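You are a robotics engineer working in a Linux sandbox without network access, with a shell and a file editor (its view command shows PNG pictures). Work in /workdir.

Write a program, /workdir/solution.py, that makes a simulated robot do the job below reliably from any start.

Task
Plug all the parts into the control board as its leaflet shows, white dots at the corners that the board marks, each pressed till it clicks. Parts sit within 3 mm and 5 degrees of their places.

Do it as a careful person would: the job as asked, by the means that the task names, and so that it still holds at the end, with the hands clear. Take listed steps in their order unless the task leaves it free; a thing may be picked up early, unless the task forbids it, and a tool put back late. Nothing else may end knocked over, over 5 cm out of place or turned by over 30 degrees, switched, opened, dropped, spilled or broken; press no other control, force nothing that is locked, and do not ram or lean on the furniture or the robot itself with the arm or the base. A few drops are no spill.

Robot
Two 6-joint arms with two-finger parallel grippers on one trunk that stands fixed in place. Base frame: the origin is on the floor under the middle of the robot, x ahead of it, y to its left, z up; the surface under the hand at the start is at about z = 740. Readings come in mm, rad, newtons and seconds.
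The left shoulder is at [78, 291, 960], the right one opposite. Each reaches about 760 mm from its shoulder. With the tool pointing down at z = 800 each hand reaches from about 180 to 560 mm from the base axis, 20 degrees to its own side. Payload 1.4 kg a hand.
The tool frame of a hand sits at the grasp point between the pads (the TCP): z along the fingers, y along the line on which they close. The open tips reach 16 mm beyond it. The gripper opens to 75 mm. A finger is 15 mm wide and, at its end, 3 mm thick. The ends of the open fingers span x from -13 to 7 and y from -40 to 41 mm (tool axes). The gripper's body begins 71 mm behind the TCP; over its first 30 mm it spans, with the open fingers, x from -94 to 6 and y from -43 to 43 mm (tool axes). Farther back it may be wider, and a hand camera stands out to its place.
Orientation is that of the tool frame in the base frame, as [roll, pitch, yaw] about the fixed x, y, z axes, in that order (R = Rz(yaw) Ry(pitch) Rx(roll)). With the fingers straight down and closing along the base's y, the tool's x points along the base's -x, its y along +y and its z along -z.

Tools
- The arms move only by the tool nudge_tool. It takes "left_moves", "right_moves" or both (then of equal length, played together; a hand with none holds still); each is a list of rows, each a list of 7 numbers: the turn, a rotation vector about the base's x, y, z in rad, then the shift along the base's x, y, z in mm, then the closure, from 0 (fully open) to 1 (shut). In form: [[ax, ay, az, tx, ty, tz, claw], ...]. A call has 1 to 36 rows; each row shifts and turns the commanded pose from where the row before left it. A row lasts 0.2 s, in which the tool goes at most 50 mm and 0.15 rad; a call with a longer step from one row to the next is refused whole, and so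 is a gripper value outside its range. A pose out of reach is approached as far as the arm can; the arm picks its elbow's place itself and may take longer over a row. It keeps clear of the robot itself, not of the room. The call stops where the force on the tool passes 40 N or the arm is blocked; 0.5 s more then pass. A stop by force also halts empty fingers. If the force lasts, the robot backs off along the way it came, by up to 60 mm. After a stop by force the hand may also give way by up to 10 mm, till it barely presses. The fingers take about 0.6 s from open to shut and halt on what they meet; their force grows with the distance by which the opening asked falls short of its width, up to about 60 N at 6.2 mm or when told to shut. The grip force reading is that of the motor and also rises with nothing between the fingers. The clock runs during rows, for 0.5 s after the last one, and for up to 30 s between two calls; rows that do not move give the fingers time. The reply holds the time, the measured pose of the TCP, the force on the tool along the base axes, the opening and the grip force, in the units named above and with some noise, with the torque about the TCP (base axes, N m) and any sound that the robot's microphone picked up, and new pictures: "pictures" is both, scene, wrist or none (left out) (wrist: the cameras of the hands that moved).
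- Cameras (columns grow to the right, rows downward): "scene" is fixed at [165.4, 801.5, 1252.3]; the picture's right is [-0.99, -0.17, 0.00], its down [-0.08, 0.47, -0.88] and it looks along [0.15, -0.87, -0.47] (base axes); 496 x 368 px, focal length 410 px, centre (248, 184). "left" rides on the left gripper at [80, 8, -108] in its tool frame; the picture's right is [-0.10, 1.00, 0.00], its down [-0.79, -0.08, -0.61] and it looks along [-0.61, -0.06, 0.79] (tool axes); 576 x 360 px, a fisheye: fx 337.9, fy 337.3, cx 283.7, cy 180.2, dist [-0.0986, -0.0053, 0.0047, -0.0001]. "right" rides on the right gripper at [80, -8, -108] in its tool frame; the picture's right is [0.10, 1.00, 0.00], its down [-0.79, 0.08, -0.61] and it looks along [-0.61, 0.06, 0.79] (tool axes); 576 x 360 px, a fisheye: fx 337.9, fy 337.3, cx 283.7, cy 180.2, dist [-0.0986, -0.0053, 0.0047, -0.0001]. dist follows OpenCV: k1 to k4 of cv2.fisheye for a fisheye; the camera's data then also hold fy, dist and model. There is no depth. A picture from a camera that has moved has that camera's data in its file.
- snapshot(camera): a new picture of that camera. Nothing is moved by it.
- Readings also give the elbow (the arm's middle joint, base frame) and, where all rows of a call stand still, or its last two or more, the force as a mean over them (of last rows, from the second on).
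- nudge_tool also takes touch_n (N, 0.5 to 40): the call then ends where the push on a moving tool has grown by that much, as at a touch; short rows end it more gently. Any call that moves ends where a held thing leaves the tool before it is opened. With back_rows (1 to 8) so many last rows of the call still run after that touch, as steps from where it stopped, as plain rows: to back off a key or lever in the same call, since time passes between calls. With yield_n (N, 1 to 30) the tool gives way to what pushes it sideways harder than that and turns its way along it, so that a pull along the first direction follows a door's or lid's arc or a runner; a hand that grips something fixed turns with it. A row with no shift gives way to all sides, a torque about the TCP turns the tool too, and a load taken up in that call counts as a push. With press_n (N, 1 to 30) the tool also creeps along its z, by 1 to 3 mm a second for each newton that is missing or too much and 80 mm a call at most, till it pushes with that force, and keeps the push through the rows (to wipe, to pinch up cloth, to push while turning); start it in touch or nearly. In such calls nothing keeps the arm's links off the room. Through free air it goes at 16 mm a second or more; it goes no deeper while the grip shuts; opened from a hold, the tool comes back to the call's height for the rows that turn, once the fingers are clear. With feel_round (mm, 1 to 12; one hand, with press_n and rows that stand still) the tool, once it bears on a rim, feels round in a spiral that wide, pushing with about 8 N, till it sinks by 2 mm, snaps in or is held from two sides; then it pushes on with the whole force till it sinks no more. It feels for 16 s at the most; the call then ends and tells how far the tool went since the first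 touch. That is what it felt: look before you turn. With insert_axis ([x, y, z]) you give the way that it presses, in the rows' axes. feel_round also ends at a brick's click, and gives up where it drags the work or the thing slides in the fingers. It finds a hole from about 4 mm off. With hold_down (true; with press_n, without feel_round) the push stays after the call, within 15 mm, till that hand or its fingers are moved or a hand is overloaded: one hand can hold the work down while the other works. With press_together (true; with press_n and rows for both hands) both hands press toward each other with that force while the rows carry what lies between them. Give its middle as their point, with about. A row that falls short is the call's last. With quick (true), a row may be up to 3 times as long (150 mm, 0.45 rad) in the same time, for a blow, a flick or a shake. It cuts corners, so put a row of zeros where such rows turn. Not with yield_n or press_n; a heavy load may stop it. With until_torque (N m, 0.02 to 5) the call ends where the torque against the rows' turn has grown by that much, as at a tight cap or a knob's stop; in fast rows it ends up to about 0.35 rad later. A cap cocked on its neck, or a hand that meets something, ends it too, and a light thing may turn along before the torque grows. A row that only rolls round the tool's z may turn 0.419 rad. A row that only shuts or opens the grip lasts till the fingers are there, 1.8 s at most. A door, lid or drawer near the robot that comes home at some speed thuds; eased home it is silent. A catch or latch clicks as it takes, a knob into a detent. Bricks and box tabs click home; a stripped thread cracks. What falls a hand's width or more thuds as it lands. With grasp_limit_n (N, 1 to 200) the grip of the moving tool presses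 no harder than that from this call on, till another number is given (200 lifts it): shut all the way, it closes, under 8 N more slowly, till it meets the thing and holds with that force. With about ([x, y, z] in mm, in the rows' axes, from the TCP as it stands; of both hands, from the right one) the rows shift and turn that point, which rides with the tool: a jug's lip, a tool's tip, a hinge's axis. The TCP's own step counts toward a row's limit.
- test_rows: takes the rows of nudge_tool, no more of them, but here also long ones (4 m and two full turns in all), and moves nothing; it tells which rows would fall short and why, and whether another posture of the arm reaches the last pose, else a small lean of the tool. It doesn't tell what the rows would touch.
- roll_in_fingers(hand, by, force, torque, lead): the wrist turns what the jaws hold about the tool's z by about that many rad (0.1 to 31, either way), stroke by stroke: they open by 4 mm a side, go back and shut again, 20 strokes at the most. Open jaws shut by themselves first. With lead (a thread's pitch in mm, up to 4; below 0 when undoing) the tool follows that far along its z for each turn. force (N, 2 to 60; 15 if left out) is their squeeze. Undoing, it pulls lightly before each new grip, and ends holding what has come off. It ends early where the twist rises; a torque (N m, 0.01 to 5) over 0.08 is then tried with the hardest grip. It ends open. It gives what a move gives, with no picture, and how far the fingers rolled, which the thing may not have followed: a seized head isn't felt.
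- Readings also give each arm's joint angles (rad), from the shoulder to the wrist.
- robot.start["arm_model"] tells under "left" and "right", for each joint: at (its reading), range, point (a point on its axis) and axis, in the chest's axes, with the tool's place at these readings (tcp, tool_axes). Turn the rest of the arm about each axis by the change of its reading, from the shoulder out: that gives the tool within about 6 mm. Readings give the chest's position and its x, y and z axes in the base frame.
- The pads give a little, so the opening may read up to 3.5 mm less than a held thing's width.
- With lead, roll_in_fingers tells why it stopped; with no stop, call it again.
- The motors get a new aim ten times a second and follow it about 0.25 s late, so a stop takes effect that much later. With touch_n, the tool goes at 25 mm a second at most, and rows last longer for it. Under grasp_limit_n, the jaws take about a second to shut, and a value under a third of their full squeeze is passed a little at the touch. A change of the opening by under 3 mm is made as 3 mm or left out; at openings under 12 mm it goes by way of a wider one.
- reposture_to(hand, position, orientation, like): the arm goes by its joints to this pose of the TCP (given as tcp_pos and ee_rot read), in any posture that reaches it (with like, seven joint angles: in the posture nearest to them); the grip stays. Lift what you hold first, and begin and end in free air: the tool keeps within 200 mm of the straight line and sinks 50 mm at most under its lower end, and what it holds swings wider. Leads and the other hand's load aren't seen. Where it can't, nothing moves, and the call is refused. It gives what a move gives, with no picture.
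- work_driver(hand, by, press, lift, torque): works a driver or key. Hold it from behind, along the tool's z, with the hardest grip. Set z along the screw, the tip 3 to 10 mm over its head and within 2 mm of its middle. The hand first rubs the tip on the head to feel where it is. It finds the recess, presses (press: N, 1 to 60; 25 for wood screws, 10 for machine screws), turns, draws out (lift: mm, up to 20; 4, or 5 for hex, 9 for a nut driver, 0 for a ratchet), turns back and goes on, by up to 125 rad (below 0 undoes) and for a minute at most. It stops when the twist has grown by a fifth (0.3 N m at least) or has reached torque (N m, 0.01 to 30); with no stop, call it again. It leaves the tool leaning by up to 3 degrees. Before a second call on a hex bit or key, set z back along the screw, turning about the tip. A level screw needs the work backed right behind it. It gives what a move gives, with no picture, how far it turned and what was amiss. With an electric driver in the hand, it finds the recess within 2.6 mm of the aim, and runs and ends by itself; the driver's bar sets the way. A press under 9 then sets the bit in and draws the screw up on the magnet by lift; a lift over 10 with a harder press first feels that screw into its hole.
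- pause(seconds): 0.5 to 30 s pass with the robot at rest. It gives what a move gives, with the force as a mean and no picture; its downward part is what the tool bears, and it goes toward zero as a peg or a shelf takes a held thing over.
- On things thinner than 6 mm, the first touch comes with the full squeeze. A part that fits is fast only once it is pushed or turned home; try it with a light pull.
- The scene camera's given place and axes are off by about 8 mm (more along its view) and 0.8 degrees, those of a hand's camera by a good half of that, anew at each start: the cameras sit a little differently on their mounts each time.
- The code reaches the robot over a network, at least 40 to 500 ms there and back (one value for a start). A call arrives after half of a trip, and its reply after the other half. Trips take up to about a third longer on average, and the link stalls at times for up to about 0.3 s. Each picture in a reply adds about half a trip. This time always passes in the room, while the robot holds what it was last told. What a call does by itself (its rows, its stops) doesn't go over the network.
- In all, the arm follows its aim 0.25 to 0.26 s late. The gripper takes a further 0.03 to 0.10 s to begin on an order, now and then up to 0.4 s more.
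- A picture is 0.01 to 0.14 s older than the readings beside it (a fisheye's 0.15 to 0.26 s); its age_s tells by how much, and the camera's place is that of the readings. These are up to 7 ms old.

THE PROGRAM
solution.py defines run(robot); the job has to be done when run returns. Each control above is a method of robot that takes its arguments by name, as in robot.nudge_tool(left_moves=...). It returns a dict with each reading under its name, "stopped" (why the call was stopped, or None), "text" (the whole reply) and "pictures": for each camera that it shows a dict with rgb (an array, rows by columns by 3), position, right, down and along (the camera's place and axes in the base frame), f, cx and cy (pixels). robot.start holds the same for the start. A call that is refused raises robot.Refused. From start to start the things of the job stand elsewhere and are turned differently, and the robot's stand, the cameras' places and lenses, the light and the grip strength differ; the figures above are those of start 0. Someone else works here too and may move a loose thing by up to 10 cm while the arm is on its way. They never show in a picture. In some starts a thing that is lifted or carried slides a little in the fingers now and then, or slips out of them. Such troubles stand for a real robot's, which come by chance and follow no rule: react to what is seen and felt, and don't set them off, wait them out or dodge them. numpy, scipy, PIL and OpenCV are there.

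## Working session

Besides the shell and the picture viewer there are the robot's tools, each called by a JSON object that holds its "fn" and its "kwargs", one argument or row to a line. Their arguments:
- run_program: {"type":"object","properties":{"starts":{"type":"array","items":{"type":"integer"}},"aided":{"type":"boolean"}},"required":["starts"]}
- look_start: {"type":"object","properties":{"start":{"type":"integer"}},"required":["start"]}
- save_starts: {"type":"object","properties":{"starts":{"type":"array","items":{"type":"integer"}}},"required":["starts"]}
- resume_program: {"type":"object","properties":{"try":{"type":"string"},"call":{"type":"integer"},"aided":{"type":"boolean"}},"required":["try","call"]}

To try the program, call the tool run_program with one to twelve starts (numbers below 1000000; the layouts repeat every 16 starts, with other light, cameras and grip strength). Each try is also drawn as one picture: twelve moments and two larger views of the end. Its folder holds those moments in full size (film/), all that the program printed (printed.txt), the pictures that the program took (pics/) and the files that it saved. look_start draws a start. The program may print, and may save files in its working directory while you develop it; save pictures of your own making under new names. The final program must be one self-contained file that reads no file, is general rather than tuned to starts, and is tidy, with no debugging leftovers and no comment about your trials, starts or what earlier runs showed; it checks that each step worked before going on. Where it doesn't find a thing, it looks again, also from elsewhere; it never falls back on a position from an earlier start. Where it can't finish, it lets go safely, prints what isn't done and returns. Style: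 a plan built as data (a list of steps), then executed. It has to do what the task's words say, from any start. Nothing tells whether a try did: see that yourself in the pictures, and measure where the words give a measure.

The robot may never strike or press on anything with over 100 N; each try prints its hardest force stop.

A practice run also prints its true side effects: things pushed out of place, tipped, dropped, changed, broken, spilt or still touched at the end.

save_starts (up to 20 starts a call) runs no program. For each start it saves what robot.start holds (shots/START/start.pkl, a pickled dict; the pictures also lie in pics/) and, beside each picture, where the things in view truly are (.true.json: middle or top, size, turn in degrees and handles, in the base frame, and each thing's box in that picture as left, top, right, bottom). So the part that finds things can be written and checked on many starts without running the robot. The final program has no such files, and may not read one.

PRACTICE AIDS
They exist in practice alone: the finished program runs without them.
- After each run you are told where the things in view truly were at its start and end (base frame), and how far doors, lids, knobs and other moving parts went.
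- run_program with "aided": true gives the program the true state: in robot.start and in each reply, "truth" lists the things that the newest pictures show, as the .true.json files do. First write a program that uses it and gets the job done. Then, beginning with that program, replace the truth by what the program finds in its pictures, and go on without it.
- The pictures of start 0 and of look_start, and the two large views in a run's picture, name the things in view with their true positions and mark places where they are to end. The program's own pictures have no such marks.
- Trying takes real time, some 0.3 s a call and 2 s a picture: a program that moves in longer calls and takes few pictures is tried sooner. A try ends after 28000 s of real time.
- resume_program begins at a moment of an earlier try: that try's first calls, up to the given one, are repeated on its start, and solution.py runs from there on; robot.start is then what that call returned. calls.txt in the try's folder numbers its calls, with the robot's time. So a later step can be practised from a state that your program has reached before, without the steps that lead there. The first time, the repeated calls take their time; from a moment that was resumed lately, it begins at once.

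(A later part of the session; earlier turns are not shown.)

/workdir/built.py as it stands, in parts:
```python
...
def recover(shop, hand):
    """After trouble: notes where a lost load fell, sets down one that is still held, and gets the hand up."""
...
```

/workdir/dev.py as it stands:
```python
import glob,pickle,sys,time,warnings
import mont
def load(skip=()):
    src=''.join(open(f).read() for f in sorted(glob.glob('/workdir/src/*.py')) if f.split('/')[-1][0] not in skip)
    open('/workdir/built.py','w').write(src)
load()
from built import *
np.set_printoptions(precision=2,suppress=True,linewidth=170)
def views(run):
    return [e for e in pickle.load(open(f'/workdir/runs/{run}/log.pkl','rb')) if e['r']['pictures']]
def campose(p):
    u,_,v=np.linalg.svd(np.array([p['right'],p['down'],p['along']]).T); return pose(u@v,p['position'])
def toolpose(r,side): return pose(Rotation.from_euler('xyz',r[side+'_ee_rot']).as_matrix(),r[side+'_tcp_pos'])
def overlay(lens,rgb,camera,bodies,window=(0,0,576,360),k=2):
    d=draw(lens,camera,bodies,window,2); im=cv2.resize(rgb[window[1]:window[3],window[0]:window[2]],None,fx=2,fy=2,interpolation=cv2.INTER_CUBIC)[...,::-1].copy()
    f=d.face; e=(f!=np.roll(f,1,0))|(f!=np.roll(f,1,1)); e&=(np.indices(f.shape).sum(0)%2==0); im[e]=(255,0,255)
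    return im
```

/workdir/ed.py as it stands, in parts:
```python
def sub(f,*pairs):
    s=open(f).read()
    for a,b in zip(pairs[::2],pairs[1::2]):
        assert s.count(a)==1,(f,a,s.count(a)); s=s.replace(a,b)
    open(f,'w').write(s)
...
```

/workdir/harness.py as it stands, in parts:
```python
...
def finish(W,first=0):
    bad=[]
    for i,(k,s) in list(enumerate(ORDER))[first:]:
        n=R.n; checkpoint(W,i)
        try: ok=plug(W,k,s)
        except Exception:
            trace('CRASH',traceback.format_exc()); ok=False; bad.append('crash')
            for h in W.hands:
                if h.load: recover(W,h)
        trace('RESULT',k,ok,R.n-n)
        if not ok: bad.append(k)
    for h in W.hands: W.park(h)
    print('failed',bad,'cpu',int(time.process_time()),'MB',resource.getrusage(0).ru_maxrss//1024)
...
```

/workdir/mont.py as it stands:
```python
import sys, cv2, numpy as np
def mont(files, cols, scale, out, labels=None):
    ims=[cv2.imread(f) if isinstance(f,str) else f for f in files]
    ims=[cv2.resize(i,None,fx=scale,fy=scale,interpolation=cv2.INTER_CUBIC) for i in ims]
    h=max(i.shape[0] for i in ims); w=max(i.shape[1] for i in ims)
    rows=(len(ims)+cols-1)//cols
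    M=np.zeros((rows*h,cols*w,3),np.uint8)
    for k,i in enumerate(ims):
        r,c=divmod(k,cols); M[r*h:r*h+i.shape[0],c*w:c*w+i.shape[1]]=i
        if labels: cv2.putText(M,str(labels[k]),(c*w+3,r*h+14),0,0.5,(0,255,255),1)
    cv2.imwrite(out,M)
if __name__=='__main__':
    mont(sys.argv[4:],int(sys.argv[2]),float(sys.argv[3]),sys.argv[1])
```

```bash
cd /workdir; python3 dev.py; cat src/i_work.py src/j_move.py
```

```text
# ---------------------------------------------------------------- getting about and looking

def attitude(yaw, pitch):
    """Fingers down, leaned outward by the pitch and turned by the yaw."""
    return spin("z", yaw) @ spin("y", 180 - pitch)


ATTITUDES = np.array([(yaw, pitch) for yaw in range(-130, 131, 10) for pitch in range(-30, 51, 5)])
ATTITUDE_POSES = np.array([attitude(*angles) for angles in ATTITUDES])
SURVEY = [(0, 40, -40), (130, 90, 0), (110, 290, 0), (-10, 230, -70), (-130, 310, -60), (-140, 100, -90)]


class Trouble(Exception):
    """Something did not go as planned."""


class Part:
    """A part, its pose on the bench (None while it is lost) and, while it is held, its pose in the hand."""

    def __init__(self, kind):
        self.kind, self.frame, self.grip, self.seat = kind, None, None, None
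        self.flops, self.searches = [], 0

    def centre(self):
        return self.kind.centre(self.frame)


class Workshop:
    """What is known about the bench, and the ways to get about it and to learn more."""

    def __init__(self, robot, names):
        self.hands = [Hand(robot, side) for side in SIDE]
        kinds = {name: Kind(name) for name in PART_SOLIDS}
        self.parts = [Part(kinds[name]) for name in names]
        self.place, self.board, self.terrain = USUAL_BENCH, np.eye(4), None
        self.decoys, self.random = [], np.random.default_rng(0)

    def loose(self):
        return [part for part in self.parts if part.frame is not None and part.grip is None and part.seat is None]

    def fixtures(self):
        return [(BENCH, np.eye(4)), (BOARD, self.board)] + [
            (part.kind.shape, self.board @ part.seat) for part in self.parts if part.seat is not None]

    def bodies(self, without=None):
        return self.fixtures() + [(part.kind.shape, part.frame) for part in self.loose() if part is not without]

    def obstacles(self, without=None):
        return self.bodies(without) + [(CLUTTER, np.eye(4)), (TRUNK, shift(*-self.place)),
                                       (leaflet([part.centre() for part in self.loose()]), np.eye(4))]

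    def map_terrain(self):
        self.terrain = Terrain(self.obstacles())

    def travel(self, hand, joints, clearance=22, **options):
        """Goes straight up, over whatever is in the way and straight down to the joint readings."""
        for other in self.hands:
            if other is not hand and not other.parked:
                self.park(other)
        hand.parked = False
        count = int(np.abs(joints - hand.joints).max() / 0.1) + 2
        tools = np.array([hand.calibration.tool(step, hand.heading) for step in np.linspace(hand.joints, joints, count)])
        load = carry(hand.load.grip, hand.load.kind.corners) if hand.load else np.zeros((1, 3))
        lacks = np.maximum(clearance - self.terrain.headroom(tools, hand.gap, load), 0)
        lifts = (lacks - 14 * np.maximum(np.abs(np.subtract.outer(range(count), range(count))) - 1, 0)).max(1)
        path = [shift(z=lift) @ tool for lift, tool in zip(lifts, tools)]
        path += [shift(z=lift) @ tools[-1] for lift in np.arange(lifts[-1] - 20, 0, -20)]
        trace("travel", hand.side, count, lifts.max())  # dev
        if not hand.follow([hand.within_reach(tool) for tool in path] + [joints], **options):
            raise Trouble(f"the {hand.side} arm was stopped on its way")

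    def park(self, hand, **options):
        sign = SIDE[hand.side]
        joints = joints_for(hand.side, shift(300, 400 * sign, 1030) @ attitude(25 * sign, 70))
        if self.terrain:
            self.travel(hand, joints, **options)
        else:
            hand.follow(np.linspace(hand.joints, joints, 4)[1:], **options)
        hand.parked = True

    def watch(self, hand, place, distances, clearance, liking):
        """Takes a picture of the place, clear of the fingers. liking rates the ways it can be seen."""
        cameras = np.tile(ATTITUDE_POSES @ hand.mount, (len(distances), 1, 1))
        rays = cameras[:, :3, :3] @ (0, -np.sin(0.27), np.cos(0.27))
        lengths = np.repeat(distances, len(ATTITUDES))
        cameras[:, :3, 3] = place - rays * lengths[:, None]
        tools = cameras @ inverse(hand.mount)
        costs = joint_cost(hand, tools) + (lengths - lengths.min()) / 40 + np.abs(np.arccos(-rays[:, 2]) / DEG - 27) / 15
        costs -= liking(rays, np.tile(ATTITUDES[:, 0], len(distances)), tools)
        usable = np.flatnonzero(costs < np.inf)
        usable = usable[self.terrain.headroom(tools[usable], WIDEST, np.zeros((1, 3))) > clearance]
        if not len(usable):
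            return False
        hand.closure = 0.0
        self.travel(hand, hand.readings(tools[usable[costs[usable].argmin()]]), clearance, rest=3, pictures="wrist")
        return True

    def look(self, hand, search=0):
        """Finds the poses of the camera and the board from the newest picture, and learns from them if they fit."""
        scenery, guess, bodies = hand.shots()[1], hand.tool() @ hand.mount, self.bodies()
        if search:
            fix = search_camera(scenery, guess, bodies, search)
        else:
            fix = locate_camera(scenery, guess, bodies, (1, 3), (0.25, 0.5, 0.5, 1, 1))
            if fix.agreement < 0.55:
                fix = max(fix, locate_camera(scenery, guess, bodies, (2, 8), (0.25,) * 4 + (0.5, 0.5, 0.5, 1, 1)),
                          key=lambda fix: fix.agreement)
        trace("look", hand.side, fix.agreement, apart(guess @ inverse(hand.mount), fix.camera @ inverse(hand.mount)), (twist_between(np.eye(4), fix.board) / np.repeat([DEG, 1], 3))[SLIDE])  # dev
        if fix.agreement < 0.45:
            return False
        coupling = np.linalg.solve(fix.information[6:, 6:], fix.information[6:, :6])
        hand.calibration.learn(hand.joints, hand.heading, hand.mount, fix.camera,
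                               fix.information[:6, :6] - fix.information[:6, 6:] @ coupling)
        self.board = slid(fix.board, -coupling @ twist_between(fix.camera, hand.tool() @ hand.mount))
        return True

    def view(self, hand, without=None):
        self.look(hand)
        return hand.view(self.bodies(without))

    def prepare(self):
        """Parks both hands and finds where their cameras sit, from pictures of the fingers."""
        for hand in sorted(self.hands, key=lambda hand: -abs(chain(hand.side, hand.joints)[-1][1, 3])):
            self.park(hand, rest=3, pictures="wrist")
            pictures = [(hand.picture(), hand.gap)]
            hand.open_to(38, 8, pictures="wrist")
            hand.mount, misfit = fit_mount(hand.side, hand.lens, pictures + [(hand.picture(), hand.gap)])
            trace("mount", hand.side, misfit)  # dev
            hand.closure = 0.0

    def find_bench(self, hand):
        sign, hand.parked = SIDE[hand.side], False
        for x, y, yaw, pitch in ((400, 120, -20, 8), (360, 60, -35, 15), (430, 180, -30, 0), (340, 120, -10, 20)):
            hand.calibration = Calibration(hand.side, self.place)
            joints = joints_for(hand.side, shift(x, y * sign, 990) @ attitude(yaw * sign, pitch))
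            hand.follow(np.linspace(hand.joints, joints, 4)[1:], rest=3, pictures="wrist")
            if self.look(hand, 160):
                self.place = hand.calibration.bench_place()
                self.map_terrain()
                return hand.view(self.fixtures())
        raise Trouble("the board is not to be seen")

    def scan(self, hand, targets, search=0):
        """Views from above of the targets, each a place and the yaw that the hand should have."""
        views = []
        for x, y, yaw in targets:
            if (self.watch(hand, (x, y, 0), (290, 330), 50, lambda rays, yaws, tools: -np.abs(yaws - yaw) / 50)
                    and (self.look(hand, 0 if views else search) or self.look(hand, 40))):
                views.append(hand.view(self.fixtures()))
        return views

    def survey(self):
        """Looks all over the bench with both hands."""
        views = []
        for hand in self.hands:
            sign, new = SIDE[hand.side], not hand.calibration.pictures
            views += [self.find_bench(hand)] if new else []
            views += self.scan(hand, [(x, y * sign, yaw * sign) for x, y, yaw in SURVEY], 40 * new)
            self.place = hand.calibration.bench_place()
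            self.park(hand)
        self.take_stock(views)

    def take_stock(self, views):
        """Forgets the loose parts that the views show to be gone, and looks in them for all that are lost."""
        for part in self.loose():
            matcher = Matcher(part.kind, views, part.centre())
            if matcher.best > 0.2 and matcher.improve(part.frame, (2, 2, 3, 2, 2, 1), 2, 35).quality < 0.12:
                trace("gone", part.kind.name, part.centre())  # dev
                part.frame = None
        lost = [part for part in self.parts if part.frame is None]
        taken = [part.centre() for part in self.loose()] + self.decoys
        for part, match in zip(lost, find_parts([part.kind for part in lost], views, self.fixtures(), taken)):
            part.frame = match and match.frame
            trace("found", part.kind.name, match and (match.quality, part.centre(), part.frame[2, :3]))  # dev
        self.map_terrain()

    def search(self, part):
        """Looks for a part round where it was last, the next time everywhere, and then for all loose parts afresh."""
        part.searches += 1
        last, part.frame = part.frame is not None and part.centre(), None
        trace("SEARCH", part.kind.name, part.searches)  # dev
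        if part.searches % 3 == 1 and last is not False:
            hand = min(self.hands, key=lambda hand: np.linalg.norm(hand.calibration.stand[:3, 3] - last))
            bearing = np.arctan2(*(last - hand.calibration.stand[:3, 3])[1::-1]) / DEG
            views = self.scan(hand, [(*last[:2], bearing + yaw) for yaw in (-70, 0, 70)])
            return self.take_stock(views) if views else None
        if part.searches % 3 == 2 and last is not False:
            self.decoys.append(last)
        elif part.searches % 3 == 0:
            self.decoys = []
            for other in self.loose():
                other.frame = None
        self.survey()

    def measure(self, part, views, spread):
        """Refines a loose part's pose, which is known to so many degrees and mm."""
        kind, bodies = part.kind, self.bodies(part)
        frame = laid_flat(kind, part.frame)
        if frame is None:
            part.frame = refine(kind, part.frame, views, bodies, doubt(*spread))
            frame = laid_flat(kind, part.frame)
        if frame is not None:
            part.frame = refine(kind, frame, views, bodies, doubt((0.05, 0.05, spread[0]), (spread[1], spread[1], 0.03)))

    def rate(self, part, view):
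        """How well the colours and the edges in a view bear out a loose part's pose."""
        matcher = Matcher(part.kind, [view], part.centre())
        return (matcher.rate(part.frame[None])[1][0] if matcher.views else 0.0,
                agreement(part.kind, part.frame, view, self.bodies(part)))

    def inspect(self, hand, part):
        """Looks closely at a loose part, if it can from where its dot shows. Gives the view if the part is there."""
        def liking(rays, yaws, tools):
            return (np.interp(rays @ part.frame[:3, 2], (-0.4, -0.1), (1.5, 0)) * (len(part.kind.turns) == 1)
                    - 0.5 * np.abs(hand.calibration.true_joints(tools) - hand.joints).max(1)
                    + 0.4 * (len(part.flops) + part.searches) * rays @ self.random.normal(size=3))

        self.map_terrain()
        if not self.watch(hand, part.centre(), (170, 200, 240, 290), 22, liking):
            return None
        kind, view, before = part.kind, self.view(hand, part), part.frame
        matcher = Matcher(kind, [view], part.centre())
        if not matcher.views:
            return None
        matches = [matcher.improve(before, (3, 3, 6, 2.5, 2.5, 0.5), 3)]
        if matches[0].quality < 0.3:
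            matches = distinct(kind, matches + matcher.explore(matcher.glance(*part.centre()[:2])[1]))
        part.frame = settled(kind, matcher.decide(matches, self.bodies(part), before).frame, view.camera, before)
        self.measure(part, [view], (3, 1.5))
        colours, edges = self.rate(part, view)
        trace("inspect", kind.name, colours, edges, mismatch(kind, before, part.frame), laid_flat(kind, part.frame) is not None)  # dev
        keep("inspect", hand, self)  # dev
        if edges > 0.45 and colours > 0.12:
            return view
        part.frame = before
        return None


# ---------------------------------------------------------------- moving the parts

DOWN = np.array([0, 0, -1.0])
PADS = np.array([0, 0, 8.0])
PRESSES = (14, 21, 27, 32, 32)
FEELERS = [(0, 0), (0, 0), (1.3, 0), (-1.3, 0), (0, 1.3), (0, -1.3), (1.8, 1.8), (-1.8, -1.8), (1.8, -1.8), (-1.8, 1.8)]


def rise(hand, height=HOVER):
    hand.glide(shift(z=height) @ hand.tool(), 7, rest=0, touching=True)


def lower_onto(hand, tool):
    """Lowers the open hand to the pose. False if it does not get close enough to grip."""
    hand.glide(tool, 6, touching=True)
    for trims_left in range(4, -1, -1):
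        miss = carry(inverse(tool) @ hand.tool(), PADS) - PADS
        trace("down", miss)  # dev
        if (np.abs(miss) < np.array([1.3, 2.5, 1.3]) * (1 if trims_left > 1 else 1.7)).all():
            return True
        if np.linalg.norm(miss) > 7 or not trims_left:
            return False
        hand.approach(tool, PADS, 2, touching=True)


def pick(shop, part, transfer, seen):
    """Takes the part, which the view has just shown, and measures how it sits in the fingers."""
    hand, grasp, kind = transfer.hand, transfer.grasp, part.kind
    hand.closure = 1 - grasp.opening / WIDEST
    over = shift(z=HOVER) @ skewed(kind, part.frame, transfer.skew) @ grasp.tool
    shop.travel(hand, hand.within_reach(over), rest=3, pictures="wrist")
    view = shop.view(hand, part)
    before = part.frame  # dev
    shop.measure(part, [seen, view], (2, 0.7))
    colours, edges = shop.rate(part, view)
    trace("hover", colours, edges, twist_between(before, part.frame) / np.repeat([DEG, 1], 3))  # dev
    keep("hover", hand, shop)  # dev
    if colours < 0 and edges < 0.4:
        raise Trouble("the part is no longer there")
    frame = skewed(kind, part.frame, transfer.skew)
    if not lower_onto(hand, frame @ grasp.tool):
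        raise Trouble("the fingers did not get round the part")
    hand.open_to(0, 4, pictures="wrist")
    trace("closed", hand.gap, grasp.width)  # dev
    if not grasp.width - 4 < hand.gap < grasp.width + 1.5:
        keep("missed", hand, shop)  # dev
        hand.open_to(grasp.opening + 4)
        raise Trouble("the fingers did not grip the part as planned")
    planned = inverse(grasp.tool) @ shift(*kind.middle)

    def squeezed():
        offset = twist_between(planned, inverse(hand.tool()) @ frame @ shift(*kind.middle))
        return moved(planned, offset * (0, 1, 0, 1, 0, 1)) @ shift(*-kind.middle)

    part.grip, hand.load, hand.held_gap = squeezed(), part, hand.gap
    view, tool, unsure = shop.view(hand), hand.tool(), 0.7 + abs(transfer.skew) / 12
    part.frame = refine(kind, tool @ squeezed(), [view], shop.bodies(), doubt((0.3, 0.3, 1), (unsure, unsure, 0.08)), 5)
    part.grip = inverse(tool) @ part.frame
    trace("held", agreement(kind, part.frame, view, shop.bodies()), twist_between(planned, part.grip @ shift(*kind.middle)) / np.repeat([DEG, 1], 3))  # dev
    keep("held", hand, shop)  # dev
    rise(hand)
    shop.map_terrain()


def check_grip(shop, hand):
    """Measures from the newest picture how the load sits in the fingers. False if that is no longer sure."""
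    if hand.gap < hand.held_gap - 3:
        raise Trouble("the part slipped out of the fingers")
    part, kind, view, bodies = hand.load, hand.load.kind, shop.view(hand), shop.bodies()
    tool = hand.tool()
    axes = np.kron(np.eye(2), tool[:3, :3])
    firm, loose = (refine(kind, tool @ part.grip, [view], bodies, axes @ spread @ axes.T, rounds)
                   for spread, rounds in ((doubt(0.4, 0.12), 3), (doubt((0.5, 6, 0.5), (2, 0.2, 2)), 7)))
    reverse = skewed(kind, firm, 180, firm[:3, 2])
    edges = [agreement(kind, frame, view, bodies) for frame in (firm, loose)]
    flaws = blemishes(kind, [firm, loose, reverse], [view], bodies)
    slipped = edges[1] > edges[0] + 0.08 and flaws[1] < flaws[0] - 6
    trace("grip", edges, flaws, slipped, hand.gap - hand.held_gap, twist_between(inverse(tool) @ firm @ shift(*kind.middle), inverse(tool) @ loose @ shift(*kind.middle)) / np.repeat([DEG, 1], 3))  # dev
    keep("grip", hand, shop)  # dev
    if flaws[2] < 0.8 * flaws[:2].min() - 15:
        part.grip, part.frame = inverse(tool) @ reverse, part.frame @ inverse(firm) @ reverse
        return False
    part.grip = inverse(tool) @ (loose if slipped else firm)
    distance, angle = mismatch(kind, firm, loose)
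    return edges[int(slipped)] > 0.35 and not (slipped and (distance > 3.5 or angle > 9))


def bring(shop, hand, frame):
    """Carries the load to the pose and checks how it is held."""
    shop.travel(hand, hand.within_reach(frame @ inverse(hand.load.grip)), rest=3, pictures="wrist")
    return check_grip(shop, hand)


def let_go(hand, gap):
    part, hand.load = hand.load, None
    hand.open_to(gap)
    part.frame, part.grip = hand.tool() @ part.grip, None
    rise(hand)


def put_down(shop, hand, target, gap):
    """Sets the load down at the pose; if it has slid in the fingers, as near to that as it comes."""
    part, kind = hand.load, hand.load.kind
    tool = target @ inverse(part.grip)
    if bring(shop, hand, shift(z=22) @ target):
        tool = target @ inverse(part.grip)
    lowest = [carry(frame, kind.corners)[:, 2].min() for frame in (target, tool @ part.grip)]
    hand.glide(shift(z=lowest[0] - lowest[1] - 2.5) @ tool, 5, touching=True)
    trace("put", twist_between(target, hand.tool() @ part.grip) / np.repeat([DEG, 1], 3))  # dev
    let_go(hand, gap)
    flat = laid_flat(kind, part.frame)
    part.frame = part.frame if flat is None else flat


def press_home(hand, height, mouth):
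    """Presses ever harder till the part clicks, unless it stays up on the rim; then eases off."""
    plug = hand.load.grip[:3, 3]
    for force in PRESSES:
        hand.push(hand.joints, plug, [DOWN * (force - 4), DOWN * force])
        trace("pressed", force, height(), hand.clicked, hand.reply[hand.side + "_wrist_force"])  # dev
        if hand.clicked or height() > mouth - 2:
            break
    hand.push(hand.joints, plug, [DOWN * (0 if hand.reply["stopped"] else force / 2), DOWN * 0])


def insert(shop, hand, seat, mouth):
    """Feels for the socket with the load and presses it home. False if the part is still loose in the hand."""
    part = hand.load

    def over(x=0.0, y=0.0, z=0.0):
        return shop.board @ shift(x, y, z) @ seat

    def height():
        return (hand.tool() @ part.grip)[2, 3] - seat[2, 3]

    def offset():  # dev
        return twist_between(over(), hand.tool() @ part.grip) / np.repeat([DEG, 1], 3)  # dev

    if not bring(shop, hand, over(z=mouth + 15)):
        return False
    hand.clicked, jams = False, 0
    for feeler in FEELERS:
        hand.glide(over(*feeler, mouth + 2) @ inverse(part.grip), 4, touching=True)
        for _ in range(2):
            if np.linalg.norm((hand.tool() @ part.grip - over(*feeler))[:2, 3]) > 1.3:
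                hand.approach(over(*feeler, mouth + 1.5) @ inverse(part.grip), part.grip[:3, 3], 2, touching=True)
        trace("above", feeler, offset())  # dev
        hand.approach(over(*feeler, mouth - 6) @ inverse(part.grip), part.grip[:3, 3], 4, touching=True)
        trace("entered", offset())  # dev
        hand.push(hand.within_reach(over(*feeler, min(height(), mouth - 3)) @ inverse(part.grip)), part.grip[:3, 3], [DOWN * 3, DOWN * 5])
        trace("leaned", offset())  # dev
        if height() < mouth - 0.7 and not hand.clicked:
            press_home(hand, height, mouth)
            jams += height() < mouth - 3
        depth = height()
        trace("after", offset())  # dev
        if hand.clicked:
            return True
        hand.glide(over(z=mouth + 6) @ inverse(part.grip), 4, rest=3, touching=True, pictures="wrist")
        trace("pulled", offset())  # dev
        if height() < min(depth + 3, 3):
            hand.push(hand.joints, part.grip[:3, 3], [DOWN * 0])
            return True
        if not check_grip(shop, hand) or jams > 1:
            break
    rise(hand, 20)
    return False


def recover(shop, hand):
    """After trouble: notes where a lost load fell, sets down one that is still held, and gets the hand up."""
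    part = hand.load
    if part and hand.gap < hand.held_gap - 3:
        part.frame, part.grip, hand.load = hand.tool() @ part.grip, None, None
        part.frame[2, 3] -= part.centre()[2] - 8
        part.searches = 0
    rise(hand)
    if hand.load:
        put_down(shop, hand, part.frame, hand.gap + 12)


def move(shop, part, plan, seat=None):
    """Looks at a part and makes the first transfer of a plan for it. False if the part is still where it was."""
    transfer = plan(part)
    seen = transfer and shop.inspect(transfer.hand, part)
    transfer = seen and plan(part)
    if not transfer:
        shop.search(part)
        return False
    hand, gap = transfer.hand, transfer.grasp.width + 12
    pitch = lambda frame: -np.arcsin((frame @ transfer.grasp.tool)[2, 0]) / DEG  # dev
    trace("PLAN", part.kind.name, hand.side, transfer.final, transfer.cost, "xyz"[np.abs(transfer.grasp.tool[:3, 1]).argmax()], pitch(part.frame), pitch(transfer.target), transfer.skew, transfer.grasp.tool[:3, 3], part.centre())  # dev
    try:
        pick(shop, part, transfer, seen)
        part.searches, goal = 0, inverse(shop.board) @ transfer.target
        if not transfer.final:
            put_down(shop, hand, transfer.target, max(gap, transfer.grasp.opening))
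        elif insert(shop, hand, goal, seat.mouth):
            part.seat = goal
            let_go(hand, gap - 6)
        else:
            raise Trouble("the part did not click home")
    except Trouble as trouble:
        trace("TROUBLE", trouble)  # dev
        part.flops.append(transfer)
        recover(shop, hand)
        return False
    return True


def planner(shop, seat, future=()):
    """Gives a function that plans a part's next transfer toward the seat.

    With the bodies that will be on the board later, it plans one to a stop that these leave within reach.
    """
    def plan(part):
        now = Terrain(shop.obstacles(part))
        route = Route(part.kind, shop.hands, Terrain(shop.obstacles(part) + future) if future else now)
        goals = [shop.board @ seat.frame @ spin("z", angle) for angle in part.kind.turns]
        return route.first_transfer(Route(part.kind, shop.hands, now).picks(part.frame), goals, part.flops, not future)

    return plan


def persist(action, done, tries):
    """Repeats an action till it is done, whatever trouble it meets."""
    for _ in range(tries):
        if done():
            break
        try:
            action()
        except Trouble as trouble:
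            trace("TROUBLE2", trouble)  # dev
    return done()


def plug(shop, name, label):
    """Plugs in a part of that kind, of two the one with the easier way."""
    seat, parts = SEATS[label], [part for part in shop.parts if part.kind.name == name and part.seat is None]
    plan = planner(shop, seat)

    def effort(part):
        transfer = plan(part)
        return transfer.cost if transfer else np.inf

    def advance():
        for hand in shop.hands:
            if hand.load:
                recover(shop, hand)
        known = [part for part in parts if part.frame is not None]
        if known:
            move(shop, min(known, key=effort) if known[1:] else known[0], plan, seat)
        else:
            shop.search(parts[0])

    return persist(advance, lambda: any(part.seat is not None for part in parts), 16)


def fetch_far_parts(shop, order):
    """Brings forward, while the board is bare, the parts that would be hard to reach across it in their turn."""
    kinds = {part.kind.name: part.kind for part in shop.parts}
    for part in shop.loose():
        turn_number = max(k for k, (name, _) in enumerate(order) if name == part.kind.name)
        future = [(kinds[name].shape, shop.board @ SEATS[label].frame) for name, label in order[:turn_number]]

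        def easy():
            if part.frame is None or part.centre()[0] < 70:
                return True
            now, later = (Route(part.kind, shop.hands, Terrain(shop.obstacles(part) + more)).picks(part.frame)[0].min()
                          for more in ([], future))
            return later < 2.5 or later <= now + 0.3

        plan = planner(shop, SEATS[order[turn_number][1]], future)
        persist(lambda: move(shop, part, plan), easy, 4)
    return True
```

```bash
cd /workdir; cat src/h_plan.py src/b_shapes.py
```

```text
# ---------------------------------------------------------------- what the hand must keep clear of

CLUTTER = Shape([("void", (-183, 102), (327, 560), (TABLE, 24)), cylinder("void", -120, 385, 52, 0, 42),
                 cylinder("void", -20, 390, 28, 0, 68), cylinder("void", -20, 490, 48, 0, 120),
                 cylinder("void", -125, 485, 28, 0, 78), ("void", (-160, 95), (-560, -338), (TABLE, 35)),
                 ("void", (150, 330), (-560, -318), (TABLE, 60)), ("void", (175, 330), (335, 560), (TABLE, 50))])
TRUNK = Shape([("void", (-200, 164), (-470, 470), (0, 856)), cylinder("void", 60, 300, 110, 0, 1000),
               cylinder("void", 60, -300, 110, 0, 1000)])


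def leaflet(loose):
    """Steps that enclose the leaning leaflet wherever it stands; it is behind every loose part."""
    solids = []
    for y in range(-260, 330, 30):
        foot = max([175] + [x + 28 for x, beside, _ in loose if abs(beside - y - 15) < 65])
        solids += [("void", (foot + z / 2, 400), (y, y + 30), (0, z + 20)) for z in range(0, 260, 20)]
    return Shape(solids)


def hand_points():
    """Rows of x, y, z in the tool frame, the shares of the shut and open gap to add to y, and 1 if far from the tips."""
    rows = []
    for z in (*np.arange(FINGER_TIP, -14, -3.5), *np.arange(-18, -60, -6)):
        edge, pad, back = (np.interp(-z, -FINGER_SECTIONS[:, 0], column) for column in FINGER_SECTIONS.T[1:])
        for x, sign in itertools.product(np.linspace(FINGER_FRONT, edge, 4 if z == FINGER_TIP else 2), (0.5, -0.5)):
            rows += [(x, 2 * sign * back, z, 0, sign, z < -37), (x, sign, z, sign, 0, z < -37)]
    body = [(x, y, z) for x in (-94, 7) for y in range(-44, 45, 11) for z in (-62, -85)]
    camera = [(x, y, z) for x, z in ((76, -107), (90, -96), (105, -112), (50, -115), (20, -120)) for y in (-18, 0, 18)]
    wrist = [(86 * np.cos(angle) - 44, 86 * np.sin(angle), -155) for angle in np.arange(-150, 151, 30) * DEG + np.pi]
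    return np.array(rows + [(*point, 0, 0, 1) for point in body + camera + wrist], np.float32)


HAND = hand_points()
FAR = HAND[:, 5] > 0


def hand_at(tools, shut, opened):
    """The hand's points for a stack of tool poses and gaps, as x, y and z arrays."""
    tools = np.asarray(tools, np.float32)
    spread = np.float32(np.multiply.outer(shut, HAND[:, 3]) + np.multiply.outer(opened, HAND[:, 4]))
    return np.moveaxis(tools[:, :3, :3] @ HAND[:, :3].T + tools[:, :3, 3:] + tools[:, :3, 1:2] * spread[..., None, :], 1, 0)


def height_risk(tight, wide):
    """The cost of the hand's points being so high over the tight and the wide height maps."""
    terms = ((tight[:, ~FAR], (0.4, 2.5), 1.0, np.inf), (wide[:, ~FAR], (-3, 1.5), 1.0, 1.0),
             (tight[:, FAR], (2, 10), 1.5, np.inf), (wide[:, FAR], (-5, 6), 1.0, 1.0))
    return sum(np.interp(heights.min(1), span, (cost, 0), left=beyond) for heights, span, cost, beyond in terms)


class Terrain:
    """Height maps in tenths of a mm, grown sideways by a tight and a wide margin, for the tips and for the rest."""

    MARGINS, LOW, SIZE = (1.5, 4, 5, 12), np.array([-520, -620]), (940, 1240)

    def __init__(self, bodies):
        self.maps = np.full((len(self.MARGINS), *self.SIZE), TABLE * 10, np.int16)
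        solids = [points for shape, frame in bodies for points in carry(frame, shape.lattice)]
        for points in sorted(solids, key=lambda points: points[:, 2].max()):
            outline = cv2.convexHull(np.int32((points[:, :2] - self.LOW)[:, ::-1] * 16).copy())
            for heights, margin in zip(self.maps, self.MARGINS):
                cv2.fillConvexPoly(heights, outline, int(points[:, 2].max() * 10), shift=4)
                cv2.polylines(heights, [outline], True, int(points[:, 2].max() * 10), int(2 * margin) - 1, shift=4)

    def height(self, level, x, y):
        row, column = (np.clip(k - (low - 0.5), 0, size - 1).astype(np.int32)
                       for k, low, size in zip((x, y), np.float32(self.LOW), self.SIZE))
        return self.maps.ravel()[(level * self.SIZE[0] + row) * self.SIZE[1] + column] * np.float32(0.1)

    def risk(self, tools, shut, opened):
        x, y, z = hand_at(tools, shut, opened)
        return height_risk(z - self.height(2 * FAR, x, y), z - self.height(2 * FAR + 1, x, y))

    def headroom(self, tools, gap, load):
        """For each pose, the least height over the widest map of the hand and of the points that it holds."""
        x, y, z = np.concatenate([hand_at(tools, gap, gap),
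                                  np.moveaxis(tools[:, :3, :3] @ load.T + tools[:, :3, 3:], 1, 0)], -1)
        return (z - self.height(3, x, y)).min(1)

    def free_spots(self, radius, count):
        """Level places on the mat with so much room round them, spread out and chiefly near the robot."""
        busy = np.uint8(np.abs(self.maps[0]) > 5)
        room = cv2.distanceTransform(1 - busy, cv2.DIST_L2, 3)[::5, ::5]
        places = np.argwhere(room > radius) * 5 + self.LOW
        merit = np.minimum(room[room > radius], radius + 25) - 0.05 * np.abs(places - (-120, 0)) @ (2, 1)
        merit[(np.abs(places - (-10, 0)) > (145, 275)).any(1)] = -np.inf
        spots = []
        while len(spots) < count and len(merit) and merit.max() > -np.inf:
            spots.append(places[merit.argmax()])
            merit[np.linalg.norm(places - spots[-1], axis=1) < 45] = -np.inf
        return spots


# ---------------------------------------------------------------- ways to hold a part

Grasps = namedtuple("Grasps", "tool width opening cost lever")
FINGER_SLOPE = np.array([-29.1, 22.7]) / np.hypot(29.1, 22.7)


def grasps_across(kind, axis):
    """For each direction of the fingers, all sound grasps that close along one axis of the part."""
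    across = np.delete(np.eye(3), axis, 0)
    cells = np.stack(np.meshgrid(*[np.arange(low + 0.5, high) for low, high in
                                   zip(across @ kind.low, across @ kind.high)]), -1).reshape(-1, 2) @ across
    inside = np.delete((cells[:, None] >= kind.shape.low) & (cells[:, None] <= kind.shape.high), axis, 2).all(2)
    cells, inside = cells[inside.any(1)], inside[inside.any(1)]
    faces = [np.where(inside, ends[:, axis], -99).max(1).astype(np.float32)
             for ends in (kind.shape.high, -kind.shape.low)]
    offsets = np.stack(np.meshgrid(np.arange(-9, 13.6, 1.5), np.arange(-15, 9.1, 1.5)), -1).reshape(-1, 2)
    for sign, angle in itertools.product((1, -1), np.arange(0, 360, 5) * DEG):
        closing, along = sign * np.eye(3)[axis], np.array([np.cos(angle), np.sin(angle)]) @ across
        axes = np.stack([np.cross(closing, along), closing, along], 1)
        origins = kind.middle + (offsets - (0, 4)) @ axes[:, ::2].T
        x, z = (np.float32(cells @ axes[:, k] - (origins @ axes[:, k])[:, None]) for k in (0, 2))
        outside = np.maximum(np.maximum(x - FINGER_FRONT, z - FINGER_TIP),
                             (x + 5.3) * np.float32(FINGER_SLOPE[0]) + (z - FINGER_TIP) * np.float32(FINGER_SLOPE[1]))
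        ends = [np.where(outside < 1.2, face, -99).max(1) for face in faces]
        contact = (outside < -0.3) & (faces[0] > ends[0][:, None] - 1.1) & (faces[1] > ends[1][:, None] - 1.1)
        area = contact.sum(1)
        sound = area > 24
        if not sound.any():
            continue
        centres = contact[sound] @ cells / area[sound, None]
        tools = np.tile(pose(axes), (sound.sum(), 1, 1))
        tools[:, :3, 3] = origins[sound]
        tools[:, axis, 3] = centres[:, axis] = (ends[0] - ends[1])[sound] / 2
        opening = 2 * np.maximum(kind.high[axis] - tools[:, axis, 3], tools[:, axis, 3] - kind.low[axis]) + 9
        cost = 45 / area[sound] + 0.04 * np.linalg.norm(centres - kind.middle, axis=1) + 0.6 * (axis == 2)
        yield Grasps(tools, (ends[0] + ends[1])[sound], opening, cost, np.linalg.norm(centres[:, :2], axis=1))


@functools.cache
def grasps_for(kind):
    """Of each direction, the grasps that are best while the tips stay over one or two floors of the part."""
    floors = [(rest[2, :3], (kind.corners @ rest[2, :3]).min() + step) for rest in RESTS.values() for step in (0, RIM + 0.5)]
    chosen = []
    for axis in range(3):
        for grasps in grasps_across(kind, axis):
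            tips = grasps.tool[:, :3, :3] @ np.array([(FINGER_FRONT, 0, FINGER_TIP), (-5.3, 0, FINGER_TIP)]).T
            tips += grasps.tool[:, :3, 3:]
            risks = [np.interp((up @ tips).min(1) - level, (0.4, 2.5), (1, 0), left=np.inf) for up, level in floors
                     if up @ grasps.tool[0, :3, 2] < -0.5]
            totals = [grasps.cost + a + b for a, b in itertools.combinations_with_replacement(risks, 2)]
            best = sorted({total.argmin() for total in totals if total.min() < np.inf})
            chosen.append([column[best] for column in grasps])
    return Grasps(*map(np.concatenate, zip(*chosen)))


# ---------------------------------------------------------------- planning the way of one part

Transfer = namedtuple("Transfer", "hand grasp skew target final cost")
HOVER = 35.0
REGRASP = 3.0
SKEWS = (0, 8, -8, 16, -16, 24, -24, 32, -32, 40, -40)


def joint_cost(hand, tools):
    joints = hand.calibration.true_joints(tools) - hand.calibration.state[Calibration.OFFSET]
    room = np.nan_to_num(np.minimum(joints - JOINT_LOW, JOINT_HIGH - joints).min(-1), nan=-1)
    return (np.interp(room, (0.05, 0.2), (1, 0), left=np.inf)
            + np.interp(np.nan_to_num(joints[..., 2]), (0.45, 0.9), (1.5, 0)))


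class Route:
    """Finds the cheapest chain of grasps and stops on the mat that takes a part to its socket."""

    def __init__(self, kind, hands, terrain):
        self.kind, self.hands, self.terrain, self.grasps = kind, hands, terrain, grasps_for(kind)

    def reach(self, frames):
        """Rough costs of holding a part at poses with a common up side: a row each, by hand and grasp."""
        grasps, costs = self.grasps, np.full((len(frames), len(self.hands), len(self.grasps.cost)), np.inf, np.float32)
        tools = frames[0] @ grasps.tool
        steep = np.flatnonzero((tools[:, 2, 2] < -0.5) & (np.abs(tools[:, 2, 1]) < 0.65))
        if len(frames) > 1:
            heights = hand_at(tools[steep], grasps.width[steep], grasps.opening[steep])[2]
            risks = height_risk(heights, heights)
            steep, risks = steep[risks < np.inf], risks[risks < np.inf]
        for k, hand in enumerate(self.hands):
            costs[:, k, steep] = joint_cost(hand, frames[:, None] @ grasps.tool[steep]) + (risks if len(frames) > 1 else 0)
        return costs.reshape(len(frames), -1)

    def holds(self, frame, opening):
        """Exact costs of holding a part at one pose, by hand and grasp."""
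        costs = self.reach(frame[None]).reshape(len(self.hands), -1)
        usable = np.flatnonzero(costs.min(0) < np.inf)
        tools = frame @ self.grasps.tool[usable]
        costs[:, usable] += self.terrain.risk(tools, self.grasps.width[usable], opening[usable])
        for row, hand in zip(costs, self.hands):
            row[usable] += 0.3 * joint_cost(hand, shift(z=HOVER) @ tools)
        return costs.ravel()

    def stops(self, faces):
        """Poses in which the part can be put down on the mat, what each costs, and their rough costs of holding."""
        kind, poses, costs, table = self.kind, [], [], []
        spots = self.terrain.free_spots(np.linalg.norm(kind.high - kind.low) / 2 + 3, 12)
        for face in faces if spots else ():
            frames = np.array([kind.resting(spin("z", yaw) @ RESTS[face], *spot, 0)
                               for spot in spots for yaw in range(0, 360, 15)])
            base = carry(frames[0], kind.points)
            base = base[base[:, 2] < 1.2]
            stance = min(cv2.minAreaRect(np.float32(base[:, :2]))[1]) + 2.6
            poses += list(frames)
            costs += [REGRASP + 4 * np.clip(kind.centre(frames[0])[2] / stance - 1, 0, 2) ** 2] * len(frames)
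            table.append(self.reach(frames))
        return poses, np.float32(costs), np.concatenate(table) if table else np.zeros((0, 0), np.float32)

    def picks(self, frame):
        """By hand and grasp: the cost of picking the part up, the turn that the fingers give it, and their opening.

        They turn it only where no grasp as it lies is an easy one.
        """
        costs, openings = [], []
        for skew in SKEWS:
            turned = skewed(self.kind, frame, skew)
            tools = turned @ self.grasps.tool
            across = ((carry(frame, self.kind.corners) - tools[:, None, :3, 3]) @ tools[:, :3, 1:2])[..., 0]
            openings.append(np.maximum(2 * np.abs(across).max(1) + 7, self.grasps.opening))
            costs.append(self.holds(turned, openings[-1]) + (1.5 + abs(skew) / 10) * (skew != 0))
            if np.min(costs) < 1.5:
                break
        best, each = np.argmin(costs, 0), np.arange(len(costs[0]))
        return np.min(costs, 0), np.array(SKEWS)[best], np.tile(openings, len(self.hands))[best, each]

    def first_transfer(self, picks, goals, flops, direct):
        """The first transfer of the best chain from one of the picks to one of the goals, or None.

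        Grasps like those of the transfers that flopped cost more. Unless it may be direct, the chain has a stop.
        """
        grasps, count = self.grasps, len(self.grasps.cost)
        own = np.float32([grasps.cost + sum(1.2 * (flop.hand is hand) * (grasps.tool[:, :3, 2] @ flop.grasp.tool[:3, 2] > 0.96)
                                            * (grasps.tool[:, :3, 1] @ flop.grasp.tool[:3, 1] > 0.9) for flop in flops)
                          for hand in self.hands]).ravel()
        start, skews, openings = picks
        pressing = 0.12 * grasps.lever + 1.2 * (1 + grasps.tool[:, 2, 2]) + grasps.cost
        endings = np.array([self.holds(goal, grasps.width + 4) for goal in goals]) + np.tile(pressing, len(self.hands))
        finish = np.float32(endings.min(0) + own)
        best = (start + finish).argmin()
        total, target = start[best] + finish[best] if direct else np.inf, None
        for faces in (("upright", "back"), ("upright", "back", "front", "left", "right")):
            if total > (finish.min() + start.min() + REGRASP + 0.5 if len(faces) == 2 else 22):
                total, best, target = min((total, best, target), self.with_stops(start, finish, own, faces),
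                                          key=lambda option: option[0])
        if total == np.inf:
            return None
        grasp = Grasps(*(column[best % count] for column in grasps))._replace(opening=openings[best])
        return Transfer(self.hands[best // count], grasp, skews[best],
                        goals[endings[:, best].argmin()] if target is None else target, target is None, total)

    def with_stops(self, start, finish, own, faces):
        """Cost, first grasp and first stop of the best chain with up to three stops."""
        poses, costs, table = self.stops(faces)
        used = np.flatnonzero(table.min(0, initial=np.inf) < np.inf)
        table, exact = table[:, used], set()
        while len(used):
            chains, holding = [], finish[used]
            for _ in range(3):
                onward = table + holding
                regrasps = onward.argmin(1)
                placing = table + (onward.min(1) + costs)[:, None]
                chains.append((regrasps, placing.argmin(0), placing.min(0) + own[used]))
                holding = chains[-1][2]
            totals = start[used] + [chain[2] for chain in chains]
            depth, first = np.unravel_index(totals.argmin(), totals.shape)
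            if totals.min() == np.inf:
                break
            stops, grasp = [], first
            for regrasps, places, _ in chains[depth::-1]:
                stops.append(places[grasp])
                grasp = regrasps[stops[-1]]
            if exact.issuperset(stops):
                return totals.min(), used[first], poses[stops[0]]
            for stop in {near for stop in stops for near in range(stop // 6 * 6, stop // 6 * 6 + 6)} - exact:
                table[stop] = self.holds(poses[stop], self.grasps.opening)[used]
                exact.add(stop)
        return np.inf, 0, None


# ---------------------------------------------------------------- shapes

Solid = namedtuple("Solid", "material x y z form", defaults=[None])


class Shape:
    """A rigid set of solids. Their form is None for a box, "round" for an upright cylinder, or a hull."""

    def __init__(self, solids):
        solids = [Solid(*solid) for solid in solids]
        self.materials = np.array([MATERIALS.index(s.material) for s in solids])
        self.low, self.high = np.array([(s.x, s.y, s.z) for s in solids], float).transpose(2, 0, 1)
        self.forms = [s.form for s in solids]
        steps = np.array(list(itertools.product((0, 0.5, 1), repeat=3)))
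        self.lattice = self.low[:, None] + steps * (self.high - self.low)[:, None]


def hull(material, corners):
    planes = np.unique(ConvexHull(corners).equations.round(5), axis=0)
    return material, *zip(np.min(corners, 0), np.max(corners, 0)), planes.astype(np.float32)


def box(material, x, y, size_x, size_y, bottom, top):
    return material, (x - size_x / 2, x + size_x / 2), (y - size_y / 2, y + size_y / 2), (bottom, top)


def cylinder(material, x, y, diameter, bottom, top):
    return box(material, x, y, diameter, diameter, bottom, top) + ("round",)


def walls(material, x, y, size_x, size_y, thickness, bottom, top):
    """Four walls round an opening of the given size."""
    return [solid for side in (-1, 1) for solid in (
        box(material, x + side * (size_x + thickness) / 2, y, thickness, size_y + 2 * thickness, bottom, top),
        box(material, x, y + side * (size_y + thickness) / 2, size_x, thickness, bottom, top))]
```

```bash
cd /workdir; python3 - <<'E'
from ed import *
sub('harness.py',"""ok=False; bad.append('crash')
            for h in W.hands:
                if h.load: recover(W,h)""","""print('crash at',i); return""")
E
cat ed.py; grep -n crash harness.py
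```

```text
def sub(f,*pairs):
    s=open(f).read()
    for a,b in zip(pairs[::2],pairs[1::2]):
        assert s.count(a)==1,(f,a,s.count(a)); s=s.replace(a,b)
    open(f,'w').write(s)
def cut(f,a,b,new):
    s=open(f).read(); i=s.index(a); j=s.index(b,i) if b else len(s); open(f,'w').write(s[:i]+new+s[j:])
64:            trace('CRASH',traceback.format_exc()); print('crash at',i); return
```

{"fn": "run_program", "kwargs": {
  "starts": [1,3]
}}

```text
start 1: the program ran to its end; ended at 2290 s after 736 calls; force stops 1, the hardest at 40 N; side effects: none; picture: runs/019_start1/film.png
truly, at the start (base frame, mm): processor module middle [325.0, 148.0, 758.0], turned -148.0 degrees; regulator module middle [412.0, 246.0, 757.0], turned 29.0 degrees; receiver module middle [649.0, 344.0, 750.0], turned 173.0 degrees; motor driver middle [513.0, 365.0, 756.0], turned 13.0 degrees; motor driver middle [344.0, 63.0, 756.0], turned -57.0 degrees; plug-in relay middle [402.0, 305.0, 756.0], turned -70.0 degrees; plug-in relay middle [590.0, 103.0, 756.0], turned 101.0 degrees; green blade fuse middle [304.0, -174.0, 752.0], turned -46.0 degrees; orange blade fuse middle [294.0, 77.0, 752.0], turned -26.0 degrees; red blade fuse middle [356.0, -42.0, 752.0], turned 51.0 degrees; two-way terminal block middle [609.0, -214.0, 755.0], turned -38.0 degrees; two-way terminal block middle [344.0, -127.0, 755.0], turned 78.0 degrees; three-way terminal block middle [551.0, -196.0, 755.0], turned -52.0 degrees; four-way terminal block middle [571.0, 24.0, 755.0], turned -69.0 degrees; speed knob middle [538.0, 303.0, 756.0], turned -39.0 degrees; control board middle [465.0, 80.0, 768.0], turned -90.0 degrees
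truly, at the end (base frame, mm): processor module middle [421.0, 44.0, 775.0], turned -90.0 degrees; regulator module middle [469.0, 24.0, 775.0], turned -89.0 degrees; receiver module middle [469.0, -10.0, 776.0], turned -91.0 degrees; motor driver middle [469.0, 60.0, 777.0], turned -90.0 degrees; motor driver middle [469.0, 96.0, 777.0], turned -89.0 degrees; plug-in relay middle [469.0, 168.0, 781.0], turned 90.0 degrees; plug-in relay middle [469.0, 132.0, 781.0], turned 90.0 degrees; green blade fuse middle [421.0, 168.0, 780.0], turned 90.0 degrees; orange blade fuse middle [421.0, 130.0, 781.0], turned 90.0 degrees; red blade fuse middle [421.0, 92.0, 781.0], turned 91.0 degrees; two-way terminal block middle [513.0, 126.0, 777.0], turned -90.0 degrees; two-way terminal block middle [513.0, 168.0, 777.0], turned -91.0 degrees; three-way terminal block middle [513.0, 72.0, 777.0], turned -91.0 degrees; four-way terminal block middle [318.0, -8.0, 755.0], turned -166.0 degrees; speed knob middle [421.0, -8.0, 786.0], turned 12.0 degrees; flux jar middle [345.0, 465.0, 765.0], turned -90.0 degrees
failed ['grey terminal'] cpu 326 MB 523

start 3: the program ran to its end; ended at 1698 s after 602 calls; force stops 0; side effects: none; picture: runs/019_start3/film.png
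truly, at the start (base frame, mm): processor module middle [631.0, -54.0, 758.0], turned -20.0 degrees; regulator module middle [392.0, -37.0, 757.0], turned 165.0 degrees; receiver module middle [657.0, -8.0, 758.0], turned -45.0 degrees; motor driver middle [323.0, 111.0, 751.0], turned -80.0 degrees; motor driver middle [593.0, -263.0, 756.0], turned 142.0 degrees; plug-in relay middle [664.0, 94.0, 756.0], turned -159.0 degrees; plug-in relay middle [353.0, -115.0, 756.0], turned -25.0 degrees; green blade fuse middle [658.0, -105.0, 752.0], turned 109.0 degrees; orange blade fuse middle [387.0, -324.0, 752.0], turned -136.0 degrees; red blade fuse middle [480.0, -339.0, 752.0], turned 52.0 degrees; two-way terminal block middle [607.0, -300.0, 755.0], turned 97.0 degrees; two-way terminal block middle [359.0, -254.0, 755.0], turned 1.0 degrees; three-way terminal block middle [344.0, -402.0, 755.0], turned -68.0 degrees; four-way terminal block middle [646.0, -266.0, 755.0], turned -83.0 degrees; speed knob middle [528.0, 27.0, 756.0], turned 119.0 degrees; dusting brush middle [390.0, 365.0, 783.0], turned -90.0 degrees
truly, at the end (base frame, mm): processor module middle [471.0, -156.0, 775.0], turned -90.0 degrees; regulator module middle [519.0, -176.0, 775.0], turned -89.0 degrees; receiver module middle [519.0, -210.0, 776.0], turned -89.0 degrees; motor driver middle [519.0, -104.0, 777.0], turned -90.0 degrees; motor driver middle [519.0, -140.0, 777.0], turned -89.0 degrees; plug-in relay middle [519.0, -68.0, 781.0], turned 91.0 degrees; plug-in relay middle [519.0, -32.0, 781.0], turned 90.0 degrees; green blade fuse middle [471.0, -32.0, 780.0], turned 90.0 degrees; orange blade fuse middle [471.0, -70.0, 781.0], turned 89.0 degrees; red blade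 fuse middle [471.0, -108.0, 780.0], turned 90.0 degrees; two-way terminal block middle [563.0, -74.0, 777.0], turned -90.0 degrees; two-way terminal block middle [563.0, -32.0, 777.0], turned -90.0 degrees; three-way terminal block middle [563.0, -128.0, 777.0], turned -91.0 degrees; four-way terminal block middle [563.0, -190.0, 777.0], turned -91.0 degrees; speed knob middle [471.0, -208.0, 786.0], turned 103.0 degrees; dusting brush middle [390.0, 365.0, 783.0], turned -90.0 degrees
failed [] cpu 273 MB 525
```

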